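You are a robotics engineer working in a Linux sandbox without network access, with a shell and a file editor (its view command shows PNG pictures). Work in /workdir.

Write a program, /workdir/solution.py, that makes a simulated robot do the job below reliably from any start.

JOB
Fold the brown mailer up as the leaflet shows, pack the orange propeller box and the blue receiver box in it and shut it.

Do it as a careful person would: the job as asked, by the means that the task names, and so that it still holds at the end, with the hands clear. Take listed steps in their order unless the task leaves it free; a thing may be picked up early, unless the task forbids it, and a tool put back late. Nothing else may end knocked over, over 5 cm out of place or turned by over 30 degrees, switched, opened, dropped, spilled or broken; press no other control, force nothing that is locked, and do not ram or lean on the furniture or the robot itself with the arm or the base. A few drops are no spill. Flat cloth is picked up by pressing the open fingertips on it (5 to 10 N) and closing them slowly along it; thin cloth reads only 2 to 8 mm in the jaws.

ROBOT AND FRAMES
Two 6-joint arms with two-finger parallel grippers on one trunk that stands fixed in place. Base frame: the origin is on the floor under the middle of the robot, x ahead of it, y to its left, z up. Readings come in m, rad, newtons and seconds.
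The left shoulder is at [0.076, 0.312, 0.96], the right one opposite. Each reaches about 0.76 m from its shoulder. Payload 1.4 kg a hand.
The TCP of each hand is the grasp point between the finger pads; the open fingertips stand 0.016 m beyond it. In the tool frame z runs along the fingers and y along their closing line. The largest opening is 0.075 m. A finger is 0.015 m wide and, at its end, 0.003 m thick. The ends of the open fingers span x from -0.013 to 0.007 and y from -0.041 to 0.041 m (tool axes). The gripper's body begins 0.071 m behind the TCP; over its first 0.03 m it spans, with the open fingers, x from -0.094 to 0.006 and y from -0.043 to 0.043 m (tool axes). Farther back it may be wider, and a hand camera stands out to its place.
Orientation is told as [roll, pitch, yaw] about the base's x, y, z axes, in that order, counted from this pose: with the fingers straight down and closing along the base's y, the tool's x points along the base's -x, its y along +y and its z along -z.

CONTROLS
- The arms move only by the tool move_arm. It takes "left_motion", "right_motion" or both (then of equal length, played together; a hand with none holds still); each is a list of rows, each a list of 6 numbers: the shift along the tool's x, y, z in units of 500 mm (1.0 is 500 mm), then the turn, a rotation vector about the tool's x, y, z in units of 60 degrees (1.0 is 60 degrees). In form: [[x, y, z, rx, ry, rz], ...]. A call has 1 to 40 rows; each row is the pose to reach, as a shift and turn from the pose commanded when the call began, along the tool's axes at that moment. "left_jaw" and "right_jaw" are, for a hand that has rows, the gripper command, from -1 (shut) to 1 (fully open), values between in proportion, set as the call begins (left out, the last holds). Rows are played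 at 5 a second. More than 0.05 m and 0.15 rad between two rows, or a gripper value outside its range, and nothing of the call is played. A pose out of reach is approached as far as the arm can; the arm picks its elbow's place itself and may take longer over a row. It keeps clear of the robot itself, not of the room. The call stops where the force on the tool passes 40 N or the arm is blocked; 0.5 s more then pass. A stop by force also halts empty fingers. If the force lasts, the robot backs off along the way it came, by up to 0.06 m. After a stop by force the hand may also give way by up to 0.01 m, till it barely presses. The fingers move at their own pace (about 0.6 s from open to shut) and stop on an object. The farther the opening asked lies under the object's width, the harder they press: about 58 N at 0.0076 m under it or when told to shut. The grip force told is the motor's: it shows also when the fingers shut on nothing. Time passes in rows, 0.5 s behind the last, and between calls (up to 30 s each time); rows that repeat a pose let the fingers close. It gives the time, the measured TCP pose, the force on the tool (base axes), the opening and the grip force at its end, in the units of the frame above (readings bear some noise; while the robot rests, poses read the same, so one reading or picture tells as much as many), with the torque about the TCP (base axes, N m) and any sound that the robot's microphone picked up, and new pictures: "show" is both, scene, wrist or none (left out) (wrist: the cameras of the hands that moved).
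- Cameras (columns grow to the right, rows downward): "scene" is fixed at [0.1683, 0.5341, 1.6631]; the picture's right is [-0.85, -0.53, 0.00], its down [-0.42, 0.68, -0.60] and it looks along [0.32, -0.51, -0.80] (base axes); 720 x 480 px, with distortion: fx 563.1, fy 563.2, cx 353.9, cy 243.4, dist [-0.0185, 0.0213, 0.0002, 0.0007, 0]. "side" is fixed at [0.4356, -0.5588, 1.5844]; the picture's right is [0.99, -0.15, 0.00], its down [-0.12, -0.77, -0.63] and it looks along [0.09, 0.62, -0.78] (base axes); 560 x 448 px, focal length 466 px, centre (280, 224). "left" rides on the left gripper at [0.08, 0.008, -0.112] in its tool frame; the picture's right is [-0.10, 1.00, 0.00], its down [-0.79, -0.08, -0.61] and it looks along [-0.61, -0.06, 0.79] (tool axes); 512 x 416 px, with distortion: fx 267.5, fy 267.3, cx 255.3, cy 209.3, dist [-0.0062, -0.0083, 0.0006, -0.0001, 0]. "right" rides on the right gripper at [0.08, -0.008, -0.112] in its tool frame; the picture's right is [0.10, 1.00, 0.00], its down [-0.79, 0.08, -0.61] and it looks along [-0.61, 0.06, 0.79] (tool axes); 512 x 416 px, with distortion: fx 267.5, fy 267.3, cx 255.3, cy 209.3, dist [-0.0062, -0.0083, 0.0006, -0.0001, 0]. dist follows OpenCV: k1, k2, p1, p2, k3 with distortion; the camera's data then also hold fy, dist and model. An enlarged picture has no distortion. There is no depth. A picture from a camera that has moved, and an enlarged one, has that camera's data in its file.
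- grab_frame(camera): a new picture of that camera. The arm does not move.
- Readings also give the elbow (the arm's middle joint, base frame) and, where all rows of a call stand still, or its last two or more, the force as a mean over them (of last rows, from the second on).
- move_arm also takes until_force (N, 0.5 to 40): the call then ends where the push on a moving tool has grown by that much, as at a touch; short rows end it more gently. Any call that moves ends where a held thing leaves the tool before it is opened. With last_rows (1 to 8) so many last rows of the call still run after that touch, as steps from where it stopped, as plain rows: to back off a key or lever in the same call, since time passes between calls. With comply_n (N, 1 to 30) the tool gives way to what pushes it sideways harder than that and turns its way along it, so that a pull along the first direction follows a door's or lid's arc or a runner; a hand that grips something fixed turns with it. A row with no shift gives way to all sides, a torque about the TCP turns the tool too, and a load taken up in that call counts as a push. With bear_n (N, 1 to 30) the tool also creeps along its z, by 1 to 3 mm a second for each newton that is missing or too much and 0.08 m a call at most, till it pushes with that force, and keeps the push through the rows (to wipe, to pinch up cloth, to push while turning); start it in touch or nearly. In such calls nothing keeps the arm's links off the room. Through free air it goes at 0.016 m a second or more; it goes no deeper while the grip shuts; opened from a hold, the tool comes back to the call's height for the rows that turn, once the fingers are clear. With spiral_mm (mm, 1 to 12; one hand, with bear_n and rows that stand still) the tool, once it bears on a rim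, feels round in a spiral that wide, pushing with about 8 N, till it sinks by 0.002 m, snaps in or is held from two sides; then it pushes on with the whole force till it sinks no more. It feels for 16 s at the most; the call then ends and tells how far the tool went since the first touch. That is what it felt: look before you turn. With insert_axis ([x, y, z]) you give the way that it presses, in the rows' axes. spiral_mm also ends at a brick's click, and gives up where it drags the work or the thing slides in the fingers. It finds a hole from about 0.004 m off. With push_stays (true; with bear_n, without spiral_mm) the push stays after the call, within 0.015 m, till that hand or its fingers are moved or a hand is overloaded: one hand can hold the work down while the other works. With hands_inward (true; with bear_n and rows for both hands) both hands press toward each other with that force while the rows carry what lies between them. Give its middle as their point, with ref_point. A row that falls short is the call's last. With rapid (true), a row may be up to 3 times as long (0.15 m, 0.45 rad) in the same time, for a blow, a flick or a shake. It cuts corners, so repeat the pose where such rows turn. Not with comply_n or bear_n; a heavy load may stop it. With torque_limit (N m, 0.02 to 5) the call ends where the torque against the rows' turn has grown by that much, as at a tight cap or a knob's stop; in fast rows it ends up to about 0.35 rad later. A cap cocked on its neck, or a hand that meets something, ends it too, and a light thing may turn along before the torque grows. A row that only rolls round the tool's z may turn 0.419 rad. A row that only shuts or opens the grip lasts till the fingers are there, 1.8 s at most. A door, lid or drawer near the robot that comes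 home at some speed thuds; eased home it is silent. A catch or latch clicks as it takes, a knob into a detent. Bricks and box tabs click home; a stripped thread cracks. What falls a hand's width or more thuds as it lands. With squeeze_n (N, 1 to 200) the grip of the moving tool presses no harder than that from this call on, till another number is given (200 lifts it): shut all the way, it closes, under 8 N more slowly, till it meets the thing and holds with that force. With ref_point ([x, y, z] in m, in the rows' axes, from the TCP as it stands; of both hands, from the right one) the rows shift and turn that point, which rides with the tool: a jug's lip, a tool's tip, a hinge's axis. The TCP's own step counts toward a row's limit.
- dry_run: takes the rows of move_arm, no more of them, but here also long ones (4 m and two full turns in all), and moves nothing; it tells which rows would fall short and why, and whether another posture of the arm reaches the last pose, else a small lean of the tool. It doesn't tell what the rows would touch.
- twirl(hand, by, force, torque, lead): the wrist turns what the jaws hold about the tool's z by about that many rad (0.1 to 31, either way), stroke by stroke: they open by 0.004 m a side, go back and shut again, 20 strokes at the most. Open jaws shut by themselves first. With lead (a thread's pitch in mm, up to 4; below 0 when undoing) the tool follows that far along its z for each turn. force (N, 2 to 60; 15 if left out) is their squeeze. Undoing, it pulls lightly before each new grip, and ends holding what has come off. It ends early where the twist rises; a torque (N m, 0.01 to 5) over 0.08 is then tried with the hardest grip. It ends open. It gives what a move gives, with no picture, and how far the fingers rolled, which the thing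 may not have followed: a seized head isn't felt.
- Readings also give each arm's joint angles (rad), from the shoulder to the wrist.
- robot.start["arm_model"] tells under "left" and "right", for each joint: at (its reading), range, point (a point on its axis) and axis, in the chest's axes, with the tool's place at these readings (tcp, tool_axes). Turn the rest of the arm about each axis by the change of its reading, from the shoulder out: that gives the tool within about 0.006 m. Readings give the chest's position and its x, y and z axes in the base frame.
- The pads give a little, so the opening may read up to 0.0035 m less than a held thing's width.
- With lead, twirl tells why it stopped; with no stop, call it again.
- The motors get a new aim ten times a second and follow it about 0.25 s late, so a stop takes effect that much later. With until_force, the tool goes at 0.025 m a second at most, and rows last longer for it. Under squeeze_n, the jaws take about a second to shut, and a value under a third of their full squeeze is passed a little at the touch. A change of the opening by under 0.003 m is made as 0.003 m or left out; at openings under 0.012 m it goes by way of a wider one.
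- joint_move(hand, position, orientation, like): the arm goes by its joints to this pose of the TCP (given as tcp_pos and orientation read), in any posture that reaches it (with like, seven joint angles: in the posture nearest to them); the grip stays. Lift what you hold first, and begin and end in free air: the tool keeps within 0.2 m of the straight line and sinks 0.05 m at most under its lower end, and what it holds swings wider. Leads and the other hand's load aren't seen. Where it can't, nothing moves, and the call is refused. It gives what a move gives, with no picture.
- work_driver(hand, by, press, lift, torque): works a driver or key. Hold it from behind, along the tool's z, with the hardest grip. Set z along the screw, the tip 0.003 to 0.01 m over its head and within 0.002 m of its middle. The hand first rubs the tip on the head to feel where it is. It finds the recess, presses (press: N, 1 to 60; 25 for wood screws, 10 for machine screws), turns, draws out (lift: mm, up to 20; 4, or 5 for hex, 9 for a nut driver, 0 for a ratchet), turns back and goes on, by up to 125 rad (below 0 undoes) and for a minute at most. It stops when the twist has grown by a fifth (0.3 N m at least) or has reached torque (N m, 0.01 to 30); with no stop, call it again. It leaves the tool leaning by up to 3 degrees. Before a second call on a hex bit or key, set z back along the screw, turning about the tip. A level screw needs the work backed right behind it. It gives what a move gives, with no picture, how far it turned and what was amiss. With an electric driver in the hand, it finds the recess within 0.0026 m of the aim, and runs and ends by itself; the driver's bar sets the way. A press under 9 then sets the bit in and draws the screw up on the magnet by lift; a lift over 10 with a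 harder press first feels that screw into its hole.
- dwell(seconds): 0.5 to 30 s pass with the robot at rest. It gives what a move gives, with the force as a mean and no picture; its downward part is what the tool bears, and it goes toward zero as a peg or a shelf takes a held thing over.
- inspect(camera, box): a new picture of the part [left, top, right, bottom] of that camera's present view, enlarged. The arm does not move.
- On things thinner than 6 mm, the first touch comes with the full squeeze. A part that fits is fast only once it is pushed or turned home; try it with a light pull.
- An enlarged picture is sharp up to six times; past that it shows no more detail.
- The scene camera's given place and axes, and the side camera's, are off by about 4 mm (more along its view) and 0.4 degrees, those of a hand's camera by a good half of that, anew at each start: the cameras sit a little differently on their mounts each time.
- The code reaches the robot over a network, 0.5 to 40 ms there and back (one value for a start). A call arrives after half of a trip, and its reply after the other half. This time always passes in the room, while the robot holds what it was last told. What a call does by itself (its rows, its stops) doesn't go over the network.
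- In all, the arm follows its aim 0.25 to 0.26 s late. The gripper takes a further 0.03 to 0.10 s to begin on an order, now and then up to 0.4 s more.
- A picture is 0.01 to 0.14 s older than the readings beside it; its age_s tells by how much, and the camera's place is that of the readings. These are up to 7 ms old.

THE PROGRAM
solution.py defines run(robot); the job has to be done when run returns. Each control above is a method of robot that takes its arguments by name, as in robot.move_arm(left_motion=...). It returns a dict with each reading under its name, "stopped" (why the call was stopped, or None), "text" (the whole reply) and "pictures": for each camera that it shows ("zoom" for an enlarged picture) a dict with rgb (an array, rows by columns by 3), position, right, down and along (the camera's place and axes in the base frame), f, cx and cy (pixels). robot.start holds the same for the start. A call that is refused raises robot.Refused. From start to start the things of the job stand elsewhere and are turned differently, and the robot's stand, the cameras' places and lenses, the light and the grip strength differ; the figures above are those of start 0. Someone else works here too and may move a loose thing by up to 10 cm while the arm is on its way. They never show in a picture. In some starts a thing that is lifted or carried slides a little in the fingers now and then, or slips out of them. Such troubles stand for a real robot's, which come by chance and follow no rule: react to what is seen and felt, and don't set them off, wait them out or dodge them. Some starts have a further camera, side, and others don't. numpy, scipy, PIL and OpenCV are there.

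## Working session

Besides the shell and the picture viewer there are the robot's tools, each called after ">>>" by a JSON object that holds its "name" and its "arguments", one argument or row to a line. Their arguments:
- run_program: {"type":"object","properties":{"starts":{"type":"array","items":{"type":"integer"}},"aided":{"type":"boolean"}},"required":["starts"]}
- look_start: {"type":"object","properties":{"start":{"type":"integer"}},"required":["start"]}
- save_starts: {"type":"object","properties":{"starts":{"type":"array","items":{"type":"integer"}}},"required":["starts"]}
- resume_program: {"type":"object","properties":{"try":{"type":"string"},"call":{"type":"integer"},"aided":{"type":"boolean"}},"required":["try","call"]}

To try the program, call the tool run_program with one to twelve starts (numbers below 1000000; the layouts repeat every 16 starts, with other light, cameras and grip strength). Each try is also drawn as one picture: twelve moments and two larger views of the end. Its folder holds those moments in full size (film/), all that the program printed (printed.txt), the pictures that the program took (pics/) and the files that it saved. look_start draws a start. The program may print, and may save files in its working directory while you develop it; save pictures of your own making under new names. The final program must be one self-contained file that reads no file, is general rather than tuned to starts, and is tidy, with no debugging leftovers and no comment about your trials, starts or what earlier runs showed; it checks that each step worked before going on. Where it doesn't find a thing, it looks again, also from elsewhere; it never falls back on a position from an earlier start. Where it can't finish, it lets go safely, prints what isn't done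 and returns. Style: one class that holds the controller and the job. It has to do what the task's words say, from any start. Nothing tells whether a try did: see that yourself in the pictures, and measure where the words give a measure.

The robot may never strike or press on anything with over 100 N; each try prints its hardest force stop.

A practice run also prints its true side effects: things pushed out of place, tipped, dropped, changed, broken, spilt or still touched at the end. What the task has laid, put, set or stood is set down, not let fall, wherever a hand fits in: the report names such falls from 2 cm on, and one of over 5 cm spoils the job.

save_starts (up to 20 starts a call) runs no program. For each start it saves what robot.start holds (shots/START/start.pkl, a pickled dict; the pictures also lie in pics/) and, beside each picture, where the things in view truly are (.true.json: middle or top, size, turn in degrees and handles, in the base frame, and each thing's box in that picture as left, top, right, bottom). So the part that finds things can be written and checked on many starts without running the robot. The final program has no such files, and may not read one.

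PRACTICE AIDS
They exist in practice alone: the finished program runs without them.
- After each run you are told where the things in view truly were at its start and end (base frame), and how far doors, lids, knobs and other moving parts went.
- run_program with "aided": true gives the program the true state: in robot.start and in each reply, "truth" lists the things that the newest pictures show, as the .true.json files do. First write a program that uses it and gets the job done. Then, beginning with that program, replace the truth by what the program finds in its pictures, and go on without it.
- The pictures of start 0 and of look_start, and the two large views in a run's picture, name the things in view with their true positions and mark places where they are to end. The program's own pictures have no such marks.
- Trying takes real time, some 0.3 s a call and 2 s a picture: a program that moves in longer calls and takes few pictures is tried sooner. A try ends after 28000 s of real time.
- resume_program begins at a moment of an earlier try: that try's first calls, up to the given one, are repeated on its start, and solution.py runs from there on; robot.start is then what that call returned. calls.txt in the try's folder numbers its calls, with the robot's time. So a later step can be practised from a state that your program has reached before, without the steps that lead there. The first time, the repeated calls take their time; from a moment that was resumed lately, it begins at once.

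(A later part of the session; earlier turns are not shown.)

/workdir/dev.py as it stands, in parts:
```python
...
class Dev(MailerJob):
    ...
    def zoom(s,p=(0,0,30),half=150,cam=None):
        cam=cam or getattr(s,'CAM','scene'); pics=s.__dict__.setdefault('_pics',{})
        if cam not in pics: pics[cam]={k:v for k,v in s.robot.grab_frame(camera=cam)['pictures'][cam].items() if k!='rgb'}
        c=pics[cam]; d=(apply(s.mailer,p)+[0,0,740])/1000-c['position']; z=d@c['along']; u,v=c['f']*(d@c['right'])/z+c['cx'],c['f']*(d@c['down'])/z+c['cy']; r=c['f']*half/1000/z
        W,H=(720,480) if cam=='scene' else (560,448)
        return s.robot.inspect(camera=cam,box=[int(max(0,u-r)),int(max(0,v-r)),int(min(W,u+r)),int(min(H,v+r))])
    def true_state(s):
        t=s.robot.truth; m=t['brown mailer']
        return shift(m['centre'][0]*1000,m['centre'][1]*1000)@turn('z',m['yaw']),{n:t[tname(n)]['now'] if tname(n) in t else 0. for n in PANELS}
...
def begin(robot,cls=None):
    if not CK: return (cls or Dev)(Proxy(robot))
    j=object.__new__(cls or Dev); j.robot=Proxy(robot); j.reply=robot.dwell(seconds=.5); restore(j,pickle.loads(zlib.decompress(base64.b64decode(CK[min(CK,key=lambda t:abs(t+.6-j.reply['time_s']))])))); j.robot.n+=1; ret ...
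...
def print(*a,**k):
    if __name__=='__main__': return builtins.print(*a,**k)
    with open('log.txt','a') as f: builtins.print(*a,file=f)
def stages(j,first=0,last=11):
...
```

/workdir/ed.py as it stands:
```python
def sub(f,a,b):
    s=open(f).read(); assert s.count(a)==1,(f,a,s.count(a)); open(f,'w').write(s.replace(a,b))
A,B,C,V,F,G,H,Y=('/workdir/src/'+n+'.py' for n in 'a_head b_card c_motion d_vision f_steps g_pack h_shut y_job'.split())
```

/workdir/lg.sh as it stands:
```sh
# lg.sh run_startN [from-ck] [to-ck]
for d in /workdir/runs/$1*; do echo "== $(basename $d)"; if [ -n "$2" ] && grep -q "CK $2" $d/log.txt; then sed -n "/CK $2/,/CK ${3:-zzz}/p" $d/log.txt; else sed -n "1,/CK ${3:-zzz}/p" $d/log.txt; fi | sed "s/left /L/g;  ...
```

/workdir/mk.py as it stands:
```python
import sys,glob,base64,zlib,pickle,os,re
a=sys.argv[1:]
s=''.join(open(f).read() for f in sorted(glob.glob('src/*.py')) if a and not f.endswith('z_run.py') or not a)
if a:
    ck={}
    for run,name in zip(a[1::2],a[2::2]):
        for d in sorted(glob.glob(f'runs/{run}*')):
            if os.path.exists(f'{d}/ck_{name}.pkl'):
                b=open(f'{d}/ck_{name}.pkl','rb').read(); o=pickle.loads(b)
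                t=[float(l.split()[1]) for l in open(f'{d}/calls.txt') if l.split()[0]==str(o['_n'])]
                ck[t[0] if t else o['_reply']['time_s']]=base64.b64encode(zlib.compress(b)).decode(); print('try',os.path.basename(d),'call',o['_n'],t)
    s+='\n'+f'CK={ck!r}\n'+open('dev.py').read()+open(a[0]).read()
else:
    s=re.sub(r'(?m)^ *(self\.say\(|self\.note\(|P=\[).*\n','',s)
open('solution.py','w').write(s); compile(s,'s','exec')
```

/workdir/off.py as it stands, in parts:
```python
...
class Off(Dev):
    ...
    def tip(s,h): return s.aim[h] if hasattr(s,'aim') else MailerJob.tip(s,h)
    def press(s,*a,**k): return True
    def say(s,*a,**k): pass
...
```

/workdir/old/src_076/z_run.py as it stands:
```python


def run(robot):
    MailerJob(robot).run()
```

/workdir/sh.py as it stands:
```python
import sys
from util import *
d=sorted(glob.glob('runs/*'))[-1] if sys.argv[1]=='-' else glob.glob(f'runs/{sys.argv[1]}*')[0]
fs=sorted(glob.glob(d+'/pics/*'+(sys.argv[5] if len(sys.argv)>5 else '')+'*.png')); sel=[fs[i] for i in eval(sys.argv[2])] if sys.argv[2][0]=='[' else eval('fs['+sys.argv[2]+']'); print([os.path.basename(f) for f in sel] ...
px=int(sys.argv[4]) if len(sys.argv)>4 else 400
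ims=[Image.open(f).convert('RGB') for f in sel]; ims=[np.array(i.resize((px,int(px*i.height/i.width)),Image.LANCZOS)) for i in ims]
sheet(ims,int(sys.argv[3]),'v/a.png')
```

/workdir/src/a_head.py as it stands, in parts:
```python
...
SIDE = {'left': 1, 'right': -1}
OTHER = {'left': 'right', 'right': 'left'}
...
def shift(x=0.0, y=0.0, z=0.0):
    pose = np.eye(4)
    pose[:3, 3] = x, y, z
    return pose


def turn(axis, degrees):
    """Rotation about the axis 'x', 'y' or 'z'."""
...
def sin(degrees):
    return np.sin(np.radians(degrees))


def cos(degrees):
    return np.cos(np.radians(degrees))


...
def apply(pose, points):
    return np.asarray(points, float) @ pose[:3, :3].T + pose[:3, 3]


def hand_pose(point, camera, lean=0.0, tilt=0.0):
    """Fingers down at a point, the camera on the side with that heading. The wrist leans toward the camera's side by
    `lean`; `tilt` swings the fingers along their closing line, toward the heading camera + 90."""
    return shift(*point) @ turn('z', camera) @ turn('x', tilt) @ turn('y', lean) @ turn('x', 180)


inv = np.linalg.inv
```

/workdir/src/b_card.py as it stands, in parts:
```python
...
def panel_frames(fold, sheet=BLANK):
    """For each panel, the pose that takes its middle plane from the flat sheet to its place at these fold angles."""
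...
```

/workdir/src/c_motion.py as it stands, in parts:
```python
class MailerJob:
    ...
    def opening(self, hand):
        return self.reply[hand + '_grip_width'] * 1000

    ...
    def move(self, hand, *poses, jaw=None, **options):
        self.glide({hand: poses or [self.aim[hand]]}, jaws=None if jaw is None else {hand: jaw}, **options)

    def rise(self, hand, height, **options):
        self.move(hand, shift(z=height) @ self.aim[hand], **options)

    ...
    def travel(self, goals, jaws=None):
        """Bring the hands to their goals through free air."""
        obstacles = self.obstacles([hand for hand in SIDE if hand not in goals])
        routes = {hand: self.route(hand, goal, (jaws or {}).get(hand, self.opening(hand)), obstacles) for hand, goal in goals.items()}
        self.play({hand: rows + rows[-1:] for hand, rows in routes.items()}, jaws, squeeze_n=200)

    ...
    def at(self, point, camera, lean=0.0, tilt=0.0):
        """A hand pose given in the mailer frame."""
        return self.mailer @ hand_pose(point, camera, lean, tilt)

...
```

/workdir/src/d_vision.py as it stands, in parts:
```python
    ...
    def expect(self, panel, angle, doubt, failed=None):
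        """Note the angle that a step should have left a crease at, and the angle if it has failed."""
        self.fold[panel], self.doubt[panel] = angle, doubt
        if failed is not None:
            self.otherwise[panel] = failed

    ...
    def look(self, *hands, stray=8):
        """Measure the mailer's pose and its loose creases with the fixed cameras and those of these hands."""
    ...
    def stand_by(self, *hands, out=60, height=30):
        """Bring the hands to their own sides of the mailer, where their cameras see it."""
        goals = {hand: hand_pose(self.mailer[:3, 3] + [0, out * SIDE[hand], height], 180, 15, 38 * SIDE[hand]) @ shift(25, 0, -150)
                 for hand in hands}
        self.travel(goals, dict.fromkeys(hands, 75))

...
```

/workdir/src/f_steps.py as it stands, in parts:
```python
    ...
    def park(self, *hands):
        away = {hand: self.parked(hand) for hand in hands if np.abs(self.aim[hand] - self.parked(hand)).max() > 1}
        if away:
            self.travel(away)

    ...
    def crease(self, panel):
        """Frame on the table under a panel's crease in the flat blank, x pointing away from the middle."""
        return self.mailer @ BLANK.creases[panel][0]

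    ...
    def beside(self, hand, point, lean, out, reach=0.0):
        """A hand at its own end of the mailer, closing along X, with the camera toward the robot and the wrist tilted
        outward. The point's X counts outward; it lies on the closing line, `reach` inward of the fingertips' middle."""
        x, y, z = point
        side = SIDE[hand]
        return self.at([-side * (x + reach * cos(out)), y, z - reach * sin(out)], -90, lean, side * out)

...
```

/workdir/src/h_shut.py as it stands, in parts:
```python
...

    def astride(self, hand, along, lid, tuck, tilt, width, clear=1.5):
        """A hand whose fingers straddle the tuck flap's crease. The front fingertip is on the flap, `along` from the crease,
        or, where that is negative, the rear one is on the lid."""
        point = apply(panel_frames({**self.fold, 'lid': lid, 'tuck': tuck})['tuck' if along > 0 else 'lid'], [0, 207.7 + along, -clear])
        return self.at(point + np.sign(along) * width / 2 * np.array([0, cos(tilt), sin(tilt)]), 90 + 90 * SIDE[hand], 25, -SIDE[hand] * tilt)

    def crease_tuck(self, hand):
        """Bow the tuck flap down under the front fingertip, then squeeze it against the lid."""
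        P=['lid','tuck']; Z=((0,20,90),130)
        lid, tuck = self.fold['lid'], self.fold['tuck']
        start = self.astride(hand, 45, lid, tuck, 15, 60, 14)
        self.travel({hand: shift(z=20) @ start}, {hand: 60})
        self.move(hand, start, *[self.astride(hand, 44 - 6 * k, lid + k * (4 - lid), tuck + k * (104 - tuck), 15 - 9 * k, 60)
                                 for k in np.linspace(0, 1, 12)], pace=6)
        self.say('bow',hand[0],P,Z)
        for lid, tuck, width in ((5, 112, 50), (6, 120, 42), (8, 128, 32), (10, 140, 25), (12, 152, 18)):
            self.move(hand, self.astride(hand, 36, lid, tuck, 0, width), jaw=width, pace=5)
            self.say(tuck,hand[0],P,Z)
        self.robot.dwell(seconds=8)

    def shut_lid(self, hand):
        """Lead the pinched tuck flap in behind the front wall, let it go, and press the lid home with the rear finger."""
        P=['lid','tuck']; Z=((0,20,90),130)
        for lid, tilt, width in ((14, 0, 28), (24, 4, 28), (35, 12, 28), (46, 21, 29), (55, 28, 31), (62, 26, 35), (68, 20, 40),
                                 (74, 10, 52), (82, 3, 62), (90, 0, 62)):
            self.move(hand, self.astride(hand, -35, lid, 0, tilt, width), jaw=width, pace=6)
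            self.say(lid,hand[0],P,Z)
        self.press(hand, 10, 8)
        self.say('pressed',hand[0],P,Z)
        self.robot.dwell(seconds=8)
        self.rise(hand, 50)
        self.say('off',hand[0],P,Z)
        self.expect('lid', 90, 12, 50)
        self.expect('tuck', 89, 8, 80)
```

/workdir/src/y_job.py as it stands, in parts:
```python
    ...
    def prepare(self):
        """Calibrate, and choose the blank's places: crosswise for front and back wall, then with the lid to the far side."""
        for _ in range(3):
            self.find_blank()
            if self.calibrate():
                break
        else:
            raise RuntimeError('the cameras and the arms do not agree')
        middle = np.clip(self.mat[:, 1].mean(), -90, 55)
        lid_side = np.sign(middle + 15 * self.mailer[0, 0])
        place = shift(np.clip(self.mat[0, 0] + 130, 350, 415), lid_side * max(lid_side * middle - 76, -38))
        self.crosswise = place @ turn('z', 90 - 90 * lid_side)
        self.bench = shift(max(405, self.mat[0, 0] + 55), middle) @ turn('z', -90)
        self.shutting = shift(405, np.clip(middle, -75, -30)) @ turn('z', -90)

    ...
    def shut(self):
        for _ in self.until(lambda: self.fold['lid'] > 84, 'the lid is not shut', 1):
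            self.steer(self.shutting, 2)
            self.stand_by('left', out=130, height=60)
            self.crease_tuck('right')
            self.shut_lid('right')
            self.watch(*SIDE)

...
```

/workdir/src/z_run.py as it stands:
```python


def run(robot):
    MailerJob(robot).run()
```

```bash
cd /workdir && cat > t.py <<'E'
from ed import *
s=open(H).read()
i=s.index('    def astride(')
s=s[:i]+'''    def astride(self, hand, along, lid, tuck, tilt, width, clear=1.5):
        """A hand whose fingers straddle the tuck flap's crease. The front fingertip is on the flap, `along` from the crease,
        or, where that is negative, the rear one is on the lid."""
        point = apply(panel_frames({**self.fold, 'lid': lid, 'tuck': tuck})['tuck' if along > 0 else 'lid'], [0, 207.7 + along, -clear])
        return self.at(point + np.sign(along) * width / 2 * np.array([0, cos(tilt), sin(tilt)]), 90 + 90 * SIDE[hand], 42, -SIDE[hand] * tilt)

    def wedge_tuck(self, hand, goal=116):
        """Bow the tuck flap down under the front fingertip, and take it and the lid between the fingers as a wedge. It is
        bent no farther than it must be to pass the front wall, for only its spring keeps the lid shut."""
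        P=['lid','tuck']; Z=((0,20,90),130)
        lid, tuck = self.fold['lid'], self.fold['tuck']
        start = self.astride(hand, 46, lid, tuck, 10, 60, 14)
        self.travel({hand: shift(z=20) @ start}, {hand: 60})
        self.move(hand, start, *[self.astride(hand, 45 - 9 * k, lid + k * (4 - lid), tuck + k * (100 - tuck), 10 - 32 * k, 60)
                                 for k in np.linspace(0, 1, 12)], pace=6, rest=2)
        self.say('bow',hand[0],P,Z)
        self.expect('lid', 10, 12)
        self.expect('tuck', 97, 12)
        self.look(OTHER[hand])
        lid, tuck = self.fold['lid'], self.fold['tuck']
        front = apply(inv(self.mailer @ panel_frames(self.fold)['tuck']) @ self.tip(hand), [0, -SIDE[hand] * 30, 0])
        print('front',front,lid,tuck)
        along = front[1] - 207.7
        offset = shift(*self.aim[hand][:3, 3] - self.astride(hand, along, lid, tuck, -22, 60)[:3, 3])
        print('offset',offset[:3,3])
        width = along * sin(goal) / sin(60) + 3
        for k in np.linspace(0, 1, 5)[1:]:
            jaw = 60 + k * (width - 60)
            self.move(hand, offset @ self.astride(hand, along, lid + k * (8 - lid), tuck + k * (goal - tuck), -22, jaw), jaw=jaw, pace=5)
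            self.say('k %.2f'%k,hand[0],P,Z)
        self.expect('lid', 8, 8)
        self.expect('tuck', goal, 8)
        self.look(OTHER[hand])
        print(self.fold['lid'],self.fold['tuck'])

    def shut_lid(self, hand):
        """Lead the wedged tuck flap in behind the front wall, let it go, and press the lid home with the rear finger."""
        def lid_at(angle):
            return self.mailer @ panel_frames({**self.fold, 'lid': angle})['lid']

        P=['lid','tuck']; Z=((0,20,90),130)
        first, width = self.fold['lid'], self.opening(hand)
        grip = inv(lid_at(first)) @ self.aim[hand]
        along = apply(grip, [0, SIDE[hand] * width / 2, 0])[1] - 207.7
        print('rear',along)
        for lid in (20, 32, 44, 56, 62, 68):
            self.move(hand, lid_at(lid) @ shift(y=-(lid - first) / 20) @ grip, pace=6)
            self.say(lid,hand[0],P,Z)
        for lid, tilt, wider in ((71, 28, 6), (76, 14, 16), (83, 4, 24), (90, 0, 24)):
            self.move(hand, self.astride(hand, along - 3, lid, 0, tilt, width + wider), jaw=width + wider, pace=6)
            self.say(lid,hand[0],P,Z)
        self.press(hand, 10, 8)
        self.say('pressed',hand[0],P,Z)
        self.robot.dwell(seconds=8)
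        self.rise(hand, 50)
        self.say('off',hand[0],P,Z)
        self.expect('lid', 90, 12, 50)
        self.expect('tuck', 89, 8, 55)
'''
open(H,'w').write(s)
sub(Y,"self.crease_tuck('right')","self.wedge_tuck('right')")
sub(Y,"self.shutting = shift(405, np.clip(middle, -75, -30)) @ turn('z', -90)","self.shutting = shift(400, np.clip(middle, -75, -30)) @ turn('z', -93)")
E
python t.py
cat > x.py <<'E'
def run(robot):
    j=begin(robot); j.VERB=1; j.QUIET=0; stages(j,10)
E
python mk.py x.py 077 fold_tuck; python - <<'E'
exec(open('/workdir/off.py').read())
T=hand_pose([0,0,0],0,42,22); print(T, apply(T,[0,30,0]))
E
```

```text
try 077_start4 call 658 [1127.8]
[[ 0.7  0.  -0.7  0. ]
 [ 0.3 -0.9  0.3  0. ]
 [-0.6 -0.4 -0.7  0. ]
 [ 0.   0.   0.   1. ]] [  0.  -27.8 -11.2]
```

>>> {"name": "resume_program", "arguments": {
  "try": "077_start4",
  "call": 658,
  "aided": true
}}

```text
start 4: the program ran to its end; ended at 1180 s after 53 calls; force stops 0; side effects: none; picture: runs/078_start4/film.png
truly, at the start (base frame, m): brown mailer middle [0.464, -0.021, 0.741], turned -173.0 degrees; orange propeller box middle [0.525, 0.203, 0.748], turned 83.0 degrees; brown mailer inside top [0.465, -0.025, 0.742], turned -173.0 degrees; blue receiver box middle [0.522, -0.341, 0.748], turned 143.0 degrees; quadcopter motor middle [0.334, -0.52, 0.754], turned 30.0 degrees; quadcopter motor middle [0.334, -0.585, 0.754], turned -50.0 degrees; yellow flight battery middle [0.409, -0.515, 0.75], turned -78.0 degrees; orange propeller middle [0.489, -0.515, 0.768], turned -95.0 degrees; arm middle [0.406, 0.605, 0.763], turned -140.0 degrees; blue propeller middle [0.544, -0.515, 0.768], turned -92.0 degrees; scrap tray middle [0.469, 0.395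, 0.755], turned -90.0 degrees; long peg board middle [0.544, -0.515, 0.755], turned -90.0 degrees; gold thumb nut middle [0.459, 0.596, 0.768], turned -90.0 degrees; white aerial middle [0.599, -0.515, 0.79], turned -90.0 degrees; quadcopter frame middle [0.469, -0.756, 0.76], turned -90.0 degrees; top deck middle [0.459, 0.65, 0.766], turned -90.0 degrees
truly, at the end (base frame, m): brown mailer middle [0.459, -0.046, 0.741], turned -83.0 degrees; orange propeller box middle [0.481, -0.023, 0.75], turned -84.0 degrees; brown mailer inside top [0.463, -0.046, 0.742], turned -83.0 degrees; blue receiver box middle [0.435, -0.051, 0.75], turned 96.0 degrees; brown mailer left lid wing middle [0.446, 0.031, 0.808], turned to 88.6 degrees (shut 90.0, open 0.0); brown mailer left wall top middle [0.449, 0.037, 0.798], turned to 90.1 degrees (shut 90.0, open 0.0); brown mailer right lid wing middle [0.464, -0.125, 0.808], turned to 88.1 degrees (shut 90.0, open 0.0); brown mailer right wall top middle [0.469, -0.13, 0.798], turned to 89.1 degrees (shut 90.0, open 0.0); brown mailer tuck flap middle [0.402, -0.053, 0.845], turned to 49.3 degrees (shut 90.0, open 0.0); brown mailer right front ear middle [0.441, -0.133, 0.768], turned to 89.5 degrees (shut 90.0, open 0.0); brown mailer left outer wall middle [0.449, 0.039, 0.77], turned to 89.5 degrees (shut 90.0, open 0.0); brown mailer left inner wall middle [0.45, 0.034, 0.77], turned to 89.2 degrees (shut 90.0, open 0.0); brown mailer right outer wall middle [0.469, -0.132, 0.77], turned to 89.5 degrees (shut 90.0, open 0.0); brown mailer right inner wall middle [0.469, -0.127, 0.77], turned to 90.2 degrees (shut 90.0, open 0.0); brown mailer front wall middle [0.409, -0.052, 0.769], turned to 90.8 degrees (shut 90.0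, open 0.0); brown mailer lid middle [0.467, -0.045, 0.825], turned to 55.9 degrees (shut 90.0, open 0.0)
truly, parts that move: brown mailer right wall top turns from 90 (shut) to 0 (open) degrees: 89.1 at the start, 89.1 to 89.1 on the way, 89.1 at the end; brown mailer right lid wing turns from 90 (shut) to 0 (open) degrees: 0.1 at the start, 0.1 to 146.3 on the way, 88.1 at the end; brown mailer left wall top turns from 90 (shut) to 0 (open) degrees: 90.3 at the start, 90.1 to 90.3 on the way, 90.1 at the end; brown mailer right front ear turns from 90 (shut) to 0 (open) degrees: 89.4 at the start, 89.4 to 89.5 on the way, 89.5 at the end; brown mailer left front ear turns from 90 (shut) to 0 (open) degrees: 89.4 at the start, 89.4 to 89.4 on the way, 89.4 at the end; brown mailer right outer wall turns from 90 (shut) to 0 (open) degrees: 89.5 at the start, 89.5 to 89.5 on the way, 89.5 at the end; brown mailer right inner wall turns from 90 (shut) to 0 (open) degrees: 90.2 at the start, 90.2 to 90.2 on the way, 90.2 at the end; brown mailer left outer wall turns from 90 (shut) to 0 (open) degrees: 89.5 at the start, 89.5 to 89.5 on the way, 89.5 at the end
UNFINISHED shut the lid is not shut
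```

```bash
cd /workdir && sh lg.sh 078; ls runs/078_start4/pics | grep png | tr '\n' ' '; python sh.py - "[1,2,3,4,8,9,10,11,12,13,14,15]" 4 360
```

```text
== 078_start4
663 bow r 0,34,141 e 0,-2,3 F 0,-3,0 w 60 | 26,59 | 5,2,0,0
666 look eci 0.53 [-5.  -2.6] 0 
front [  0.  208.5  -5.4] 25.992333145550923 60.75628709328452
offset [2.4 0.1 1. ]
668 k 0.25 r 0,37,146 e 0,0,2 F -1,-3,-1 w 46 | 24,56 | 5,3,0,0
670 k 0.50 r -1,38,151 e -1,0,2 F 0,-2,-1 w 32 | 20,56 | 5,3,0,0
672 k 0.75 r 0,38,156 e 0,0,2 F 0,-3,-1 w 18 | 16,56 | 5,3,0,0
WARN 673 [right] {gap: 999.0, shelf: 163.34, slack: 0.0}
674 k 1.00 r -2,43,160 e -2,3,2 F 0,4,1 w 3 | 11,56 | 4,3,0,0
677 look eci 0.49 [-4.3 -1.9] 0 
9.870965299542018 59.32062665761552
rear -0.19286408900978813
679 20 r 0,21,154 e 0,-1,1 F 1,2,2 w 3 | 22,56 | 5,2,0,0
681 32 r 0,1,146 e 0,-2,1 F -1,1,1 w 3 | 34,56 | 5,3,0,0
683 44 r 0,-16,133 e 0,-2,1 F 0,0,2 w 3 | 46,56 | 4,3,0,0
685 56 r 0,-29,116 e -1,-2,-1 F 0,1,1 w 3 | 59,56 | 4,6,1,0
687 62 r 0,-33,110 e 0,0,1 F 0,0,0 w 3 | 64,56 | 3,7,1,0
689 68 r 0,-37,102 e 0,0,3 F 1,-1,2 w 3 | 69,56 | 3,8,1,0
691 71 r 0,-42,92 e 0,2,3 F 0,0,2 w 9 | 73,56 | 3,8,1,0
693 76 r -1,-49,83 e -1,3,3 F 0,-1,1 w 20 | 76,56 | 3,8,1,0
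695 83 r 0,-55,73 e 0,4,3 F 0,-1,0 w 28 | 83,56 | 3,8,1,0
697 90 r -2,-56,65 e -2,3,6 F 3,-2,7 w 28 | 88,46 | 3,8,1,0
699 pressed r -2,-56,65 e -2,3,6 F 4,-3,11 w 28 | 88,43 | 3,8,1,0
702 off r 0,-60,108 e 0,-1,0 F 0,0,0 w 28 | 61,45 | 3,7,1,0
707 look eici 0.53 [-4.  -1.6] 0 
711 look eici 0.57 [-4.3 -1.6] 0 
UNFINISHED the lid is not shut
{front: 91, back: 91, lid: 56, tuck: 49, Lfront ear: 89, Lback ear: 90, Louter: 90, Ltop: 90, Linner: 89, Lwing: 89, Rfront ear: 90, Rback ear: 90, Ro
712_zoom.png 717_zoom.png 718_left.png 719_zoom.png 720_zoom.png 722_zoom.png 724_zoom.png 726_zoom.png 728_zoom.png 729_left.png 730_zoom.png 731_zoom.png 733_zoom.png 735_zoom.png 737_zoom.png 739_zoom.png 741_zoom.png 743_zoom.png 745_zoom.png 747_zoom.png 749_zoom.png 751_zoom.png 753_zoom.png 756_zoom.png 759_left.png 760_right.png 761_zoom.png 762_zoom.png 763_left.png 764_right.png 765_zoom.png 766_zoom.png ['717_zoom.png', '718_left.png', '719_zoom.png', '720_zoom.png', '728_zoom.png', '729_left.png', '730_zoom.png', '731_zoom.png', '733_zoom.png', '735_zoom.png', '737_zoom.png', '739_zoom.png']
```

View /workdir/v/a.png

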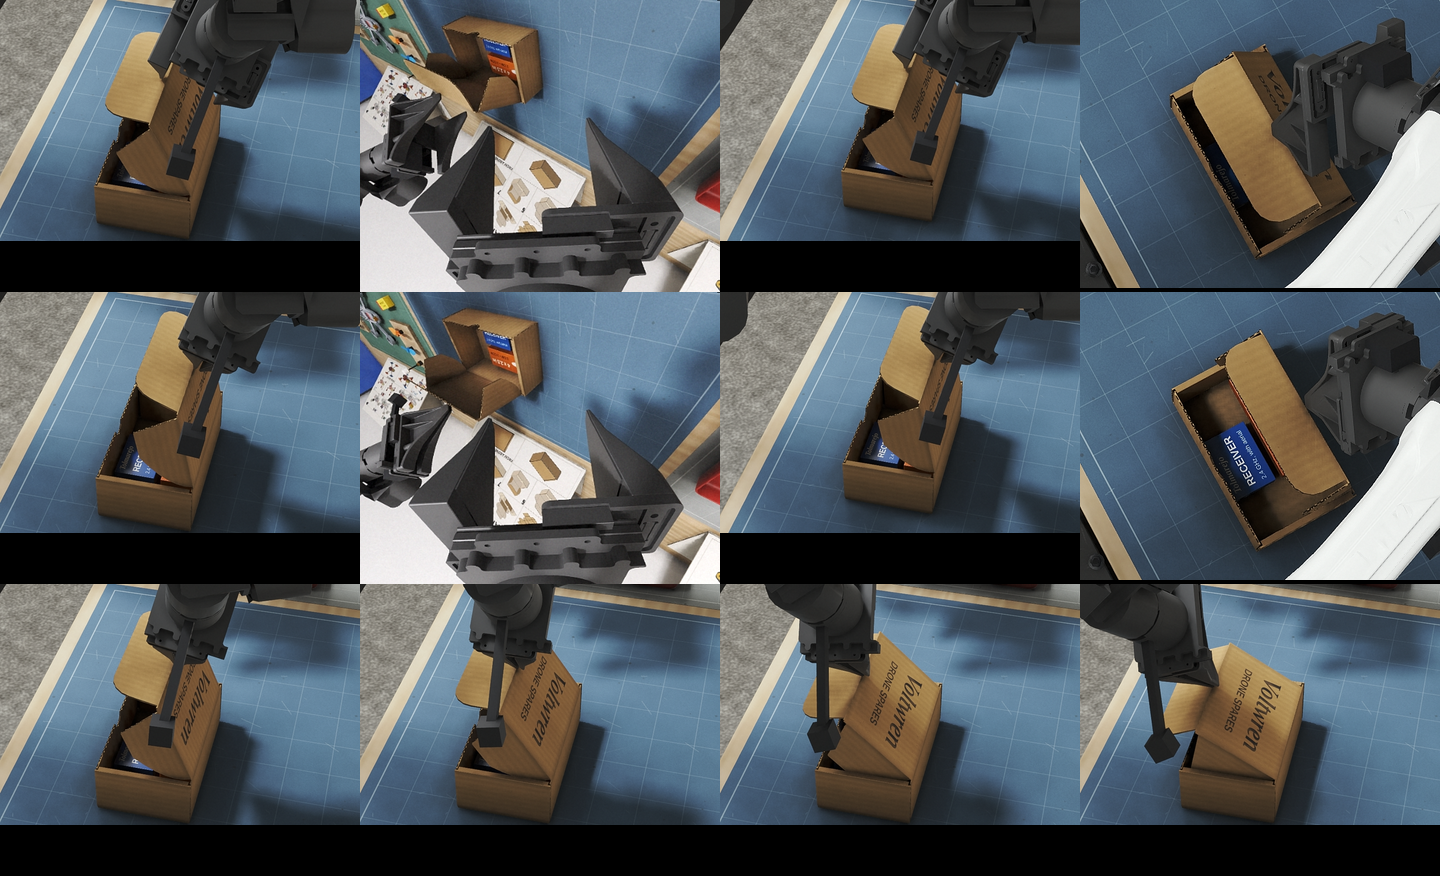

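```bash
cd /workdir && cat > t.py <<'E'
from ed import *
sub(H,"""        self.move(hand, start, *[self.astride(hand, 45 - 9 * k, lid + k * (4 - lid), tuck + k * (100 - tuck), 10 - 32 * k, 60)
                                 for k in np.linspace(0, 1, 12)], pace=6, rest=2)
""","""        self.move(hand, start, *[self.astride(hand, 44, angle, tuck + 2, 10, 60) for angle in np.linspace(lid, 18, 9)], pace=8, rest=0)
        self.say('lid',hand[0],P,Z)
        self.move(hand, *[self.astride(hand, 44 - 4 * k, 18 - 10 * k ** 2, tuck + k * (100 - tuck), 10 - 32 * k, 60)
                          for k in np.linspace(0, 1, 9)], pace=6, rest=2)
""")
E
python t.py;python mk.py x.py 077 fold_tuck
```

```text
try 077_start4 call 658 [1127.8]
```

>>> {"name": "resume_program", "arguments": {
  "try": "077_start4",
  "call": 658,
  "aided": true
}}

```text
start 4: the program ran to its end; ended at 1183 s after 54 calls; force stops 0; side effects: none; picture: runs/079_start4/film.png
truly, at the start (base frame, m): brown mailer middle [0.464, -0.021, 0.741], turned -173.0 degrees; orange propeller box middle [0.525, 0.203, 0.748], turned 83.0 degrees; brown mailer inside top [0.465, -0.025, 0.742], turned -173.0 degrees; blue receiver box middle [0.522, -0.341, 0.748], turned 143.0 degrees; quadcopter motor middle [0.334, -0.52, 0.754], turned 30.0 degrees; quadcopter motor middle [0.334, -0.585, 0.754], turned -50.0 degrees; yellow flight battery middle [0.409, -0.515, 0.75], turned -78.0 degrees; orange propeller middle [0.489, -0.515, 0.768], turned -95.0 degrees; arm middle [0.406, 0.605, 0.763], turned -140.0 degrees; blue propeller middle [0.544, -0.515, 0.768], turned -92.0 degrees; scrap tray middle [0.469, 0.395, 0.755], turned -90.0 degrees; long peg board middle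 [0.544, -0.515, 0.755], turned -90.0 degrees; gold thumb nut middle [0.459, 0.596, 0.768], turned -90.0 degrees; white aerial middle [0.599, -0.515, 0.79], turned -90.0 degrees; quadcopter frame middle [0.469, -0.756, 0.76], turned -90.0 degrees; top deck middle [0.459, 0.65, 0.766], turned -90.0 degrees
truly, at the end (base frame, m): brown mailer middle [0.462, -0.044, 0.741], turned -83.0 degrees; orange propeller box middle [0.483, -0.02, 0.75], turned -83.0 degrees; brown mailer inside top [0.466, -0.043, 0.742], turned -83.0 degrees; blue receiver box middle [0.436, -0.048, 0.75], turned 97.0 degrees; brown mailer left lid wing middle [0.448, 0.033, 0.808], turned to 88.7 degrees (shut 90.0, open 0.0); brown mailer left wall top middle [0.452, 0.039, 0.798], turned to 90.1 degrees (shut 90.0, open 0.0); brown mailer right lid wing middle [0.467, -0.122, 0.808], turned to 88.1 degrees (shut 90.0, open 0.0); brown mailer right wall top middle [0.472, -0.127, 0.798], turned to 89.1 degrees (shut 90.0, open 0.0); brown mailer tuck flap middle [0.404, -0.051, 0.845], turned to 49.5 degrees (shut 90.0, open 0.0); brown mailer right front ear middle [0.444, -0.13, 0.768], turned to 89.5 degrees (shut 90.0, open 0.0); brown mailer left outer wall middle [0.451, 0.042, 0.77], turned to 89.5 degrees (shut 90.0, open 0.0); brown mailer left inner wall middle [0.452, 0.037, 0.77], turned to 89.2 degrees (shut 90.0, open 0.0); brown mailer right outer wall middle [0.473, -0.129, 0.77], turned to 89.5 degrees (shut 90.0, open 0.0); brown mailer right inner wall middle [0.472, -0.124, 0.77], turned to 90.2 degrees (shut 90.0, open 0.0); brown mailer lid middle [0.47, -0.043, 0.825], turned to 56.1 degrees (shut 90.0, open 0.0); brown mailer front wall middle [0.412, -0.05, 0.769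], turned to 90.8 degrees (shut 90.0, open 0.0)
truly, parts that move: brown mailer left lid wing turns from 90 (shut) to 0 (open) degrees: 88.7 at the start, 88.7 to 88.9 on the way, 88.7 at the end; brown mailer left wall top turns from 90 (shut) to 0 (open) degrees: 90.2 at the start, 90.1 to 90.2 on the way, 90.1 at the end; brown mailer right lid wing turns from 90 (shut) to 0 (open) degrees: 86.7 at the start, 86.6 to 88.9 on the way, 88.1 at the end; brown mailer right wall top turns from 90 (shut) to 0 (open) degrees: 89.1 at the start, 89.1 to 89.1 on the way, 89.1 at the end; brown mailer left outer wall turns from 90 (shut) to 0 (open) degrees: 89.5 at the start, 89.5 to 89.5 on the way, 89.5 at the end; brown mailer left inner wall turns from 90 (shut) to 0 (open) degrees: 89.1 at the start, 89.1 to 89.2 on the way, 89.2 at the end; brown mailer right outer wall turns from 90 (shut) to 0 (open) degrees: 89.5 at the start, 89.5 to 89.5 on the way, 89.5 at the end; brown mailer right inner wall turns from 90 (shut) to 0 (open) degrees: 90.2 at the start, 90.2 to 90.2 on the way, 90.2 at the end
UNFINISHED shut the lid is not shut
```

```bash
cd /workdir && sh lg.sh 079
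```

```text
== 079_start4
663 lid r 0,7,169 e 0,0,0 F -1,2,1 w 60 | 20,60 | 5,2,0,0
665 bow r 0,25,137 e 0,-1,2 F 0,-3,0 w 60 | 31,59 | 5,2,0,0
668 look eci 0.54 [-4.9 -2.6] 0 
front [ -0.6 209.2  -5.2] 31.29654230944217 60.96186415459827
offset [1.1 0.1 1.2]
670 k 0.25 r -1,29,144 e -1,0,2 F 0,-2,0 w 46 | 27,56 | 5,3,0,0
672 k 0.50 r -1,31,151 e -1,-1,3 F 1,-4,-1 w 33 | 22,56 | 5,6,1,0
674 k 0.75 r -2,33,156 e -1,-2,3 F 1,-4,-1 w 19 | 18,57 | 5,6,1,0
WARN 675 [right] {gap: 999.0, shelf: 166.4, slack: 0.02}
676 k 1.00 r -2,38,161 e -2,0,3 F 0,-3,1 w 5 | 13,57 | 5,6,1,0
679 look eci 0.47 [-4.9 -2.3] 0 
11.561426114987096 59.393847713514056
rear -0.5545123733745072
681 20 r -1,18,156 e -1,-3,3 F 0,3,1 w 5 | 22,57 | 5,2,0,0
683 32 r -1,-2,146 e -2,-4,2 F 0,1,2 w 5 | 34,57 | 5,2,0,0
685 44 r -1,-20,133 e -1,-5,1 F 0,-1,2 w 5 | 46,57 | 5,2,0,0
687 56 r -1,-30,117 e -1,-1,0 F 0,1,1 w 5 | 58,57 | 4,7,1,0
689 62 r 0,-34,109 e 0,-1,1 F 0,-1,2 w 5 | 63,57 | 4,8,2,0
691 68 r -1,-39,100 e -1,-1,2 F 0,-1,2 w 5 | 69,57 | 4,8,2,0
693 71 r 0,-43,91 e 0,2,3 F 1,-1,2 w 11 | 72,57 | 4,8,2,0
695 76 r 0,-50,83 e 0,2,3 F 0,-1,1 w 21 | 76,56 | 4,8,2,0
697 83 r 0,-55,73 e 0,4,3 F 0,-1,0 w 29 | 83,56 | 4,8,2,0
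699 90 r -2,-57,65 e -2,3,6 F 3,-1,10 w 29 | 88,44 | 4,8,1,0
700 pressed r -2,-57,65 e -2,3,6 F 3,-1,10 w 29 | 88,44 | 4,8,1,0
703 off r 0,-61,109 e 0,-1,-1 F 0,-1,-1 w 29 | 60,45 | 3,8,2,0
708 look eici 0.54 [-4.9 -1.9] 0 
712 look eici 0.59 [-5.1 -1.8] 0 
UNFINISHED the lid is not shut
{front: 91, back: 91, lid: 56, tuck: 50, Lfront ear: 89, Lback ear: 89, Louter: 90, Ltop: 90, Linner: 89, Lwing: 89, Rfront ear: 90, Rback ear: 90, Ro
```

```bash
cd /workdir && cat > t.py <<'E'
from ed import *
s=open(H).read()
i=s.index("        start = self.astride(hand, 46, lid"); k=s.index("        self.expect('lid', 10, 12)")
s=s[:i]+'''        print('from',lid,tuck)
        prop = self.beside(OTHER[hand], [66, -9, 114], 35, 50)
        self.travel({OTHER[hand]: prop @ shift(z=-60)}, {OTHER[hand]: 0})
        self.move(OTHER[hand], prop, pace=12, rest=0)
        start = self.astride(hand, 43, lid, tuck, 0, 60, 14)
        self.travel({hand: shift(z=25) @ start}, {hand: 60})
        self.move(hand, start, *[self.astride(hand, 43, angle, tuck + 2, 0, 60) for angle in np.linspace(lid, 6, 7)], pace=8, rest=0)
        self.say('lid','lr',P,Z)
        for ks in np.split(np.linspace(0, 1, 12),3):
            self.move(hand, *[self.astride(hand, 43 - 2 * k, 6, tuck + k * (102 - tuck), -22 * k, 60) for k in ks], pace=7, rest=1)
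            self.say('bow','lr',P+['left wing'],Z)
        self.move(OTHER[hand], prop @ shift(z=-60), rest=0)
        self.stand_by(OTHER[hand], out=130, height=60)
        self.say('bow',hand[0],P,Z)
'''+s[k:]
open(H,'w').write(s)
sub(Y,"""            self.stand_by('left', out=130, height=60)
            self.wedge""","""            self.wedge""")
E
python t.py;python mk.py x.py 077 fold_wings
```

```text
try 077_start4 call 630 [1085.5]
```

>>> {"name": "resume_program", "arguments": {
  "try": "077_start4",
  "call": 630,
  "aided": true
}}

```text
start 4: the program ran to its end; ended at 1154 s after 59 calls; force stops 0; side effects: none; picture: runs/080_start4/film.png
truly, at the start (base frame, m): brown mailer middle [0.464, -0.021, 0.741], turned -173.0 degrees; orange propeller box middle [0.525, 0.203, 0.748], turned 83.0 degrees; brown mailer inside top [0.465, -0.025, 0.742], turned -173.0 degrees; blue receiver box middle [0.522, -0.341, 0.748], turned 143.0 degrees; quadcopter motor middle [0.334, -0.52, 0.754], turned 30.0 degrees; quadcopter motor middle [0.334, -0.585, 0.754], turned -50.0 degrees; yellow flight battery middle [0.409, -0.515, 0.75], turned -78.0 degrees; orange propeller middle [0.489, -0.515, 0.768], turned -95.0 degrees; arm middle [0.406, 0.605, 0.763], turned -140.0 degrees; blue propeller middle [0.544, -0.515, 0.768], turned -92.0 degrees; scrap tray middle [0.469, 0.395, 0.755], turned -90.0 degrees; long peg board middle [0.544, -0.515, 0.755], turned -90.0 degrees; gold thumb nut middle [0.459, 0.596, 0.768], turned -90.0 degrees; white aerial middle [0.599, -0.515, 0.79], turned -90.0 degrees; quadcopter frame middle [0.469, -0.756, 0.76], turned -90.0 degrees; top deck middle [0.459, 0.65, 0.766], turned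 -90.0 degrees
truly, at the end (base frame, m): brown mailer middle [0.41, -0.044, 0.741], turned -111.0 degrees; orange propeller box middle [0.442, -0.034, 0.75], turned -112.0 degrees; brown mailer inside top [0.414, -0.046, 0.742], turned -111.0 degrees; blue receiver box middle [0.388, -0.037, 0.75], turned 68.0 degrees; brown mailer right lid wing middle [0.378, -0.116, 0.809], turned to 88.1 degrees (shut 90.0, open 0.0); brown mailer right wall top middle [0.38, -0.122, 0.798], turned to 89.1 degrees (shut 90.0, open 0.0); brown mailer tuck flap middle [0.357, -0.024, 0.861], turned to 18.2 degrees (shut 90.0, open 0.0); brown mailer left lid wing middle [0.434, 0.03, 0.809], turned to 88.8 degrees (shut 90.0, open 0.0); brown mailer right outer wall middle [0.379, -0.124, 0.77], turned to 89.5 degrees (shut 90.0, open 0.0); brown mailer right inner wall middle [0.381, -0.12, 0.77], turned to 90.2 degrees (shut 90.0, open 0.0); brown mailer left wall top middle [0.44, 0.034, 0.798], turned to 90.2 degrees (shut 90.0, open 0.0); brown mailer left front ear middle [0.414, 0.044, 0.768], turned to 89.5 degrees (shut 90.0, open 0.0); brown mailer left outer wall middle [0.441, 0.036, 0.77], turned to 89.5 degrees (shut 90.0, open 0.0); brown mailer left inner wall middle [0.439, 0.031, 0.77], turned to 89.1 degrees (shut 90.0, open 0.0); brown mailer lid middle [0.418, -0.047, 0.826], turned to 54.7 degrees (shut 90.0, open 0.0); brown mailer front wall middle [0.363, -0.026, 0.769], turned to 90.7 degrees (shut 90.0, open 0.0)
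truly, parts that move: brown mailer right wall top turns from 90 (shut) to 0 (open) degrees: 89.1 at the start, 89.1 to 89.1 on the way, 89.1 at the end; brown mailer right lid wing turns from 90 (shut) to 0 (open) degrees: 0.1 at the start, 0.1 to 146.3 on the way, 88.1 at the end; brown mailer left wall top turns from 90 (shut) to 0 (open) degrees: 90.3 at the start, 90.2 to 90.3 on the way, 90.2 at the end; brown mailer right front ear turns from 90 (shut) to 0 (open) degrees: 89.4 at the start, 89.4 to 89.5 on the way, 89.5 at the end; brown mailer left front ear turns from 90 (shut) to 0 (open) degrees: 89.4 at the start, 89.4 to 89.5 on the way, 89.5 at the end; brown mailer right outer wall turns from 90 (shut) to 0 (open) degrees: 89.5 at the start, 89.5 to 89.5 on the way, 89.5 at the end; brown mailer right inner wall turns from 90 (shut) to 0 (open) degrees: 90.2 at the start, 90.2 to 90.2 on the way, 90.2 at the end; brown mailer left outer wall turns from 90 (shut) to 0 (open) degrees: 89.5 at the start, 89.5 to 89.5 on the way, 89.5 at the end
UNFINISHED shut the lid is not shut
```

```bash
cd /workdir && sh lg.sh 080
```

```text
== 080_start4
from -11.171065810064903 23.13106096877741
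WARN 634 [right] {gap: 999.0, shelf: 116.39, slack: -0.03}
WARN 635 [right] {gap: 999.0, shelf: 168.31, slack: 0.02}
636 lid l -66,-10,114 e 0,-1,0 F -1,-1,1 w 0 r 1,51,195 e 1,1,0 F -1,4,1 w 60 | 2,23 | 2,-16,-12,0
638 bow l -66,-10,114 e 0,-1,0 F 0,-1,0 w 0 r 1,41,184 e 1,2,2 F 1,-2,0 w 60 | 7,28,89 | 2,-13,-16,0
640 bow l -66,-10,113 e 0,-1,-1 F 0,-1,1 w 0 r 0,29,161 e 0,0,2 F -1,0,1 w 60 | 18,23,88 | 2,-13,-21,0
642 bow l -66,-10,113 e 0,-1,-1 F -1,0,1 w 0 r 0,27,136 e 0,-2,2 F 0,-1,0 w 60 | 26,22,88 | 2,-13,-21,0
645 bow r 0,28,136 e 0,-1,2 F 1,0,1 w 60 | 26,22 | 2,-13,-21,0
648 look eci 0.46 [-3.4 -3.3] 0 
front [ -2.1 202.9  -3.1] 25.10368557590146 25.84567319349187
offset [ 58.1  -8.3 -21.2]
650 k 0.25 r -12,55,134 e 1,0,0 F -1,0,0 w 45 | 16,22 | 3,3,0,0
652 k 0.50 r -11,70,134 e 1,1,1 F 1,-3,0 w 29 | 6,22 | 3,3,0,0
654 k 0.75 r -11,84,133 e 1,1,1 F 0,2,0 w 14 | 6,22 | 3,3,0,0
656 k 1.00 r -12,98,132 e 1,0,2 F 0,-2,0 w 0 | 6,22 | 3,3,0,0
659 look eci 0.47 [-3.3 -3.7] 0 
6.80200145247408 22.87317247132881
rear -33.065478590655346
661 20 r -12,80,139 e 1,0,0 F 0,1,-1 w 0 | 6,22 | 3,4,0,0
663 32 r -11,62,142 e 2,-1,0 F -1,2,0 w 0 | 6,22 | 3,4,0,0
665 44 r -12,45,143 e 1,0,0 F -1,1,0 w 0 | 16,22 | 3,4,0,0
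667 56 r -11,29,140 e 2,0,1 F -1,1,-1 w 0 | 28,22 | 3,4,0,0
669 62 r -12,21,137 e 1,0,0 F -1,1,0 w 0 | 34,22 | 3,4,0,0
671 68 r -12,14,135 e 1,1,2 F 0,0,0 w 0 | 39,23 | 3,4,0,0
673 71 r -4,-8,86 e -4,4,8 F 0,-1,2 w 6 | 72,22 | 5,3,0,0
675 76 r -2,-16,76 e -2,2,4 F 0,0,0 w 16 | 82,22 | 5,0,0,0
677 83 r -2,-20,70 e -2,4,4 F 0,-1,1 w 24 | 86,21 | 5,0,0,0
679 90 r -3,-21,65 e -3,3,6 F 4,-1,8 w 24 | 88,18 | 5,0,0,0
681 pressed r -4,-22,65 e -4,3,7 F 4,0,10 w 24 | 88,17 | 4,0,0,0
684 off r 1,-25,108 e 1,-1,0 F 0,0,-1 w 24 | 62,17 | 4,-1,0,0
689 look eici 0.48 [-3.4 -3.5] 0 
UNFINISHED the lid is not shut
{front: 91, back: 91, lid: 55, tuck: 18, Lfront ear: 90, Lback ear: 90, Louter: 90, Ltop: 90, Linner: 89, Lwing: 89, Rfront ear: 90, Rback ear: 90, Ro
```

```bash
cd /workdir && cat > x.py <<'E'
def run(robot):
    j=begin(robot); j.VERB=1; j.QUIET=0; h='right'
    def astride(along, lid, tuck, tilt, lean,clear=1.5,width=60):
        point = apply(panel_frames({**j.fold, 'lid': lid, 'tuck': tuck})['tuck'], [0, 207.7 + along, -clear])
        return j.at(point + width / 2 * np.array([0, cos(tilt), sin(tilt)]), 0, lean, tilt)
    P=['lid','tuck']; Z=((0,20,90),130)
    j.park('left')
    for lean,tilt in ((25,15),(25,15),(42,10),(25,-10),(42,-15),(10,10),(10,-5),(33,10),(25,35),(25,0)):
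        j.zoom(*Z); f=j.true_state()[1]; lid,tuck=f['lid'],f['tuck']
        try:
            s=astride(44,lid,tuck,tilt,lean,14); j.travel({h:shift(z=15)@s},{h:60})
            j.move(h,s,*[astride(43,a,tuck+1,tilt,lean) for a in np.linspace(lid,12,5)],pace=8)
            j.say(f'{lean} {tilt} from {lid:.0f} {tuck:.0f}','r',P,Z)
            j.move(h,*[astride(43,12,a,tilt,lean) for a in np.linspace(tuck,82,5)],pace=6)
            j.say('   82','r',P,Z)
            j.rise(h,45)
        except InterruptedError as e: print(lean,tilt,e)
E
python mk.py x.py 077 fold_tuck
```

```text
try 077_start4 call 658 [1127.8]
```

>>> {"name": "resume_program", "arguments": {
  "try": "077_start4",
  "call": 658,
  "aided": true
}}

```text
start 4: the program ran to its end; ended at 1209 s after 60 calls; force stops 0; side effects: none; picture: runs/081_start4/film.png
truly, at the start (base frame, m): brown mailer middle [0.464, -0.021, 0.741], turned -173.0 degrees; orange propeller box middle [0.525, 0.203, 0.748], turned 83.0 degrees; brown mailer inside top [0.465, -0.025, 0.742], turned -173.0 degrees; blue receiver box middle [0.522, -0.341, 0.748], turned 143.0 degrees; quadcopter motor middle [0.334, -0.52, 0.754], turned 30.0 degrees; quadcopter motor middle [0.334, -0.585, 0.754], turned -50.0 degrees; yellow flight battery middle [0.409, -0.515, 0.75], turned -78.0 degrees; orange propeller middle [0.489, -0.515, 0.768], turned -95.0 degrees; arm middle [0.406, 0.605, 0.763], turned -140.0 degrees; blue propeller middle [0.544, -0.515, 0.768], turned -92.0 degrees; scrap tray middle [0.469, 0.395, 0.755], turned -90.0 degrees; long peg board middle [0.544, -0.515, 0.755], turned -90.0 degrees; gold thumb nut middle [0.459, 0.596, 0.768], turned -90.0 degrees; white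 aerial middle [0.599, -0.515, 0.79], turned -90.0 degrees; quadcopter frame middle [0.469, -0.756, 0.76], turned -90.0 degrees; top deck middle [0.459, 0.65, 0.766], turned -90.0 degrees
truly, at the end (base frame, m): brown mailer middle [0.432, -0.045, 0.741], turned -90.0 degrees; orange propeller box middle [0.457, -0.024, 0.75], turned -90.0 degrees; brown mailer inside top [0.436, -0.045, 0.742], turned -90.0 degrees; blue receiver box middle [0.406, -0.046, 0.75], turned 90.0 degrees; brown mailer tuck flap middle [0.451, -0.044, 0.909], turned to 55.8 degrees (shut 90.0, open 0.0); brown mailer lid middle [0.478, -0.044, 0.848], turned to 4.9 degrees (shut 90.0, open 0.0); brown mailer right lid wing middle [0.457, -0.123, 0.847], turned to 86.6 degrees (shut 90.0, open 0.0); brown mailer left lid wing middle [0.456, 0.034, 0.847], turned to 88.7 degrees (shut 90.0, open 0.0); brown mailer right wall top middle [0.432, -0.128, 0.798], turned to 89.1 degrees (shut 90.0, open 0.0); brown mailer left wall top middle [0.431, 0.039, 0.798], turned to 90.2 degrees (shut 90.0, open 0.0); brown mailer back wall middle [0.482, -0.044, 0.77], turned to 90.4 degrees (shut 90.0, open 0.0); brown mailer front wall middle [0.381, -0.045, 0.769], turned to 90.1 degrees (shut 90.0, open 0.0); brown mailer right inner wall middle [0.432, -0.125, 0.77], turned to 90.2 degrees (shut 90.0, open 0.0); brown mailer right outer wall middle [0.432, -0.131, 0.77], turned to 89.5 degrees (shut 90.0, open 0.0); brown mailer left inner wall middle [0.431, 0.036, 0.77], turned to 89.1 degrees (shut 90.0, open 0.0); brown mailer left outer wall middle [0.431, 0.041, 0.77], turned to 89.5 degrees (shut 90.0, open 0.0)
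truly, parts that move: brown mailer left lid wing turns from 90 (shut) to 0 (open) degrees: 88.7 at the start, 88.7 to 88.7 on the way, 88.7 at the end; brown mailer left wall top turns from 90 (shut) to 0 (open) degrees: 90.2 at the start, 90.2 to 90.2 on the way, 90.2 at the end; brown mailer right lid wing turns from 90 (shut) to 0 (open) degrees: 86.7 at the start, 86.6 to 86.7 on the way, 86.6 at the end; brown mailer right wall top turns from 90 (shut) to 0 (open) degrees: 89.1 at the start, 89.1 to 89.1 on the way, 89.1 at the end; brown mailer left outer wall turns from 90 (shut) to 0 (open) degrees: 89.5 at the start, 89.5 to 89.5 on the way, 89.5 at the end; brown mailer left inner wall turns from 90 (shut) to 0 (open) degrees: 89.1 at the start, 89.1 to 89.1 on the way, 89.1 at the end; brown mailer right outer wall turns from 90 (shut) to 0 (open) degrees: 89.5 at the start, 89.5 to 89.5 on the way, 89.5 at the end; brown mailer right inner wall turns from 90 (shut) to 0 (open) degrees: 90.2 at the start, 90.2 to 90.2 on the way, 90.2 at the end
```

```bash
cd /workdir && sh lg.sh 081
```

```text
== 081_start4
664 25 15 from -22 56 r 1,20,180 e 1,0,0 F -1,1,1 w 60 | 13,60 | 5,2,0,0
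666    82 r 1,16,164 e 1,-1,2 F 0,0,1 w 60 | 14,80 | 5,2,0,0
671 25 15 from -2 56 r 1,20,180 e 1,0,0 F 0,2,1 w 60 | 12,61 | 5,2,0,0
673    82 r 1,15,163 e 1,-2,2 F 0,0,2 w 60 | 14,80 | 5,2,0,0
678 42 10 from -1 56 r 2,21,178 e 2,1,0 F 0,1,1 w 60 | 14,59 | 5,2,0,0
680    82 r 1,16,161 e 1,-1,2 F 0,0,2 w 60 | 22,68 | 5,2,0,0
WARN 683 [right] {gap: 999.0, shelf: 122.3, slack: -0.21}
25 -10 the Rarm cannot reach
686 42 -15 from 5 56 r 2,20,163 e 2,0,-1 F 0,2,0 w 60 | 13,61 | 5,2,0,0
688    82 r 2,14,147 e 2,-3,1 F 0,1,1 w 60 | 16,79 | 5,2,0,0
693 10 10 from 5 56 r 2,20,177 e 2,-1,0 F -1,2,0 w 60 | 13,59 | 5,2,0,0
695    82 r 2,16,160 e 2,-1,1 F 0,-1,1 w 60 | 14,80 | 5,2,0,0
WARN 698 [right] {gap: 999.0, shelf: 116.39, slack: -0.35}
10 -5 the Rarm cannot reach
701 33 10 from 5 56 r 1,21,177 e 1,0,0 F 0,2,0 w 60 | 14,59 | 5,2,0,0
703    82 r 1,16,161 e 1,-1,2 F 1,0,1 w 60 | 16,78 | 5,2,0,0
708 25 35 from 5 56 r 1,15,189 e 1,0,0 F 0,1,0 w 60 | 12,62 | 5,2,0,0
710    82 r 1,12,174 e 1,0,3 F 1,0,2 w 60 | 16,78 | 5,2,0,0
715 25 0 from 5 56 r 1,20,172 e 1,-1,0 F -2,3,2 w 60 | 13,61 | 5,2,0,0
717    82 r 1,15,155 e 1,-2,1 F 0,0,0 w 60 | 15,80 | 5,2,0,0
```

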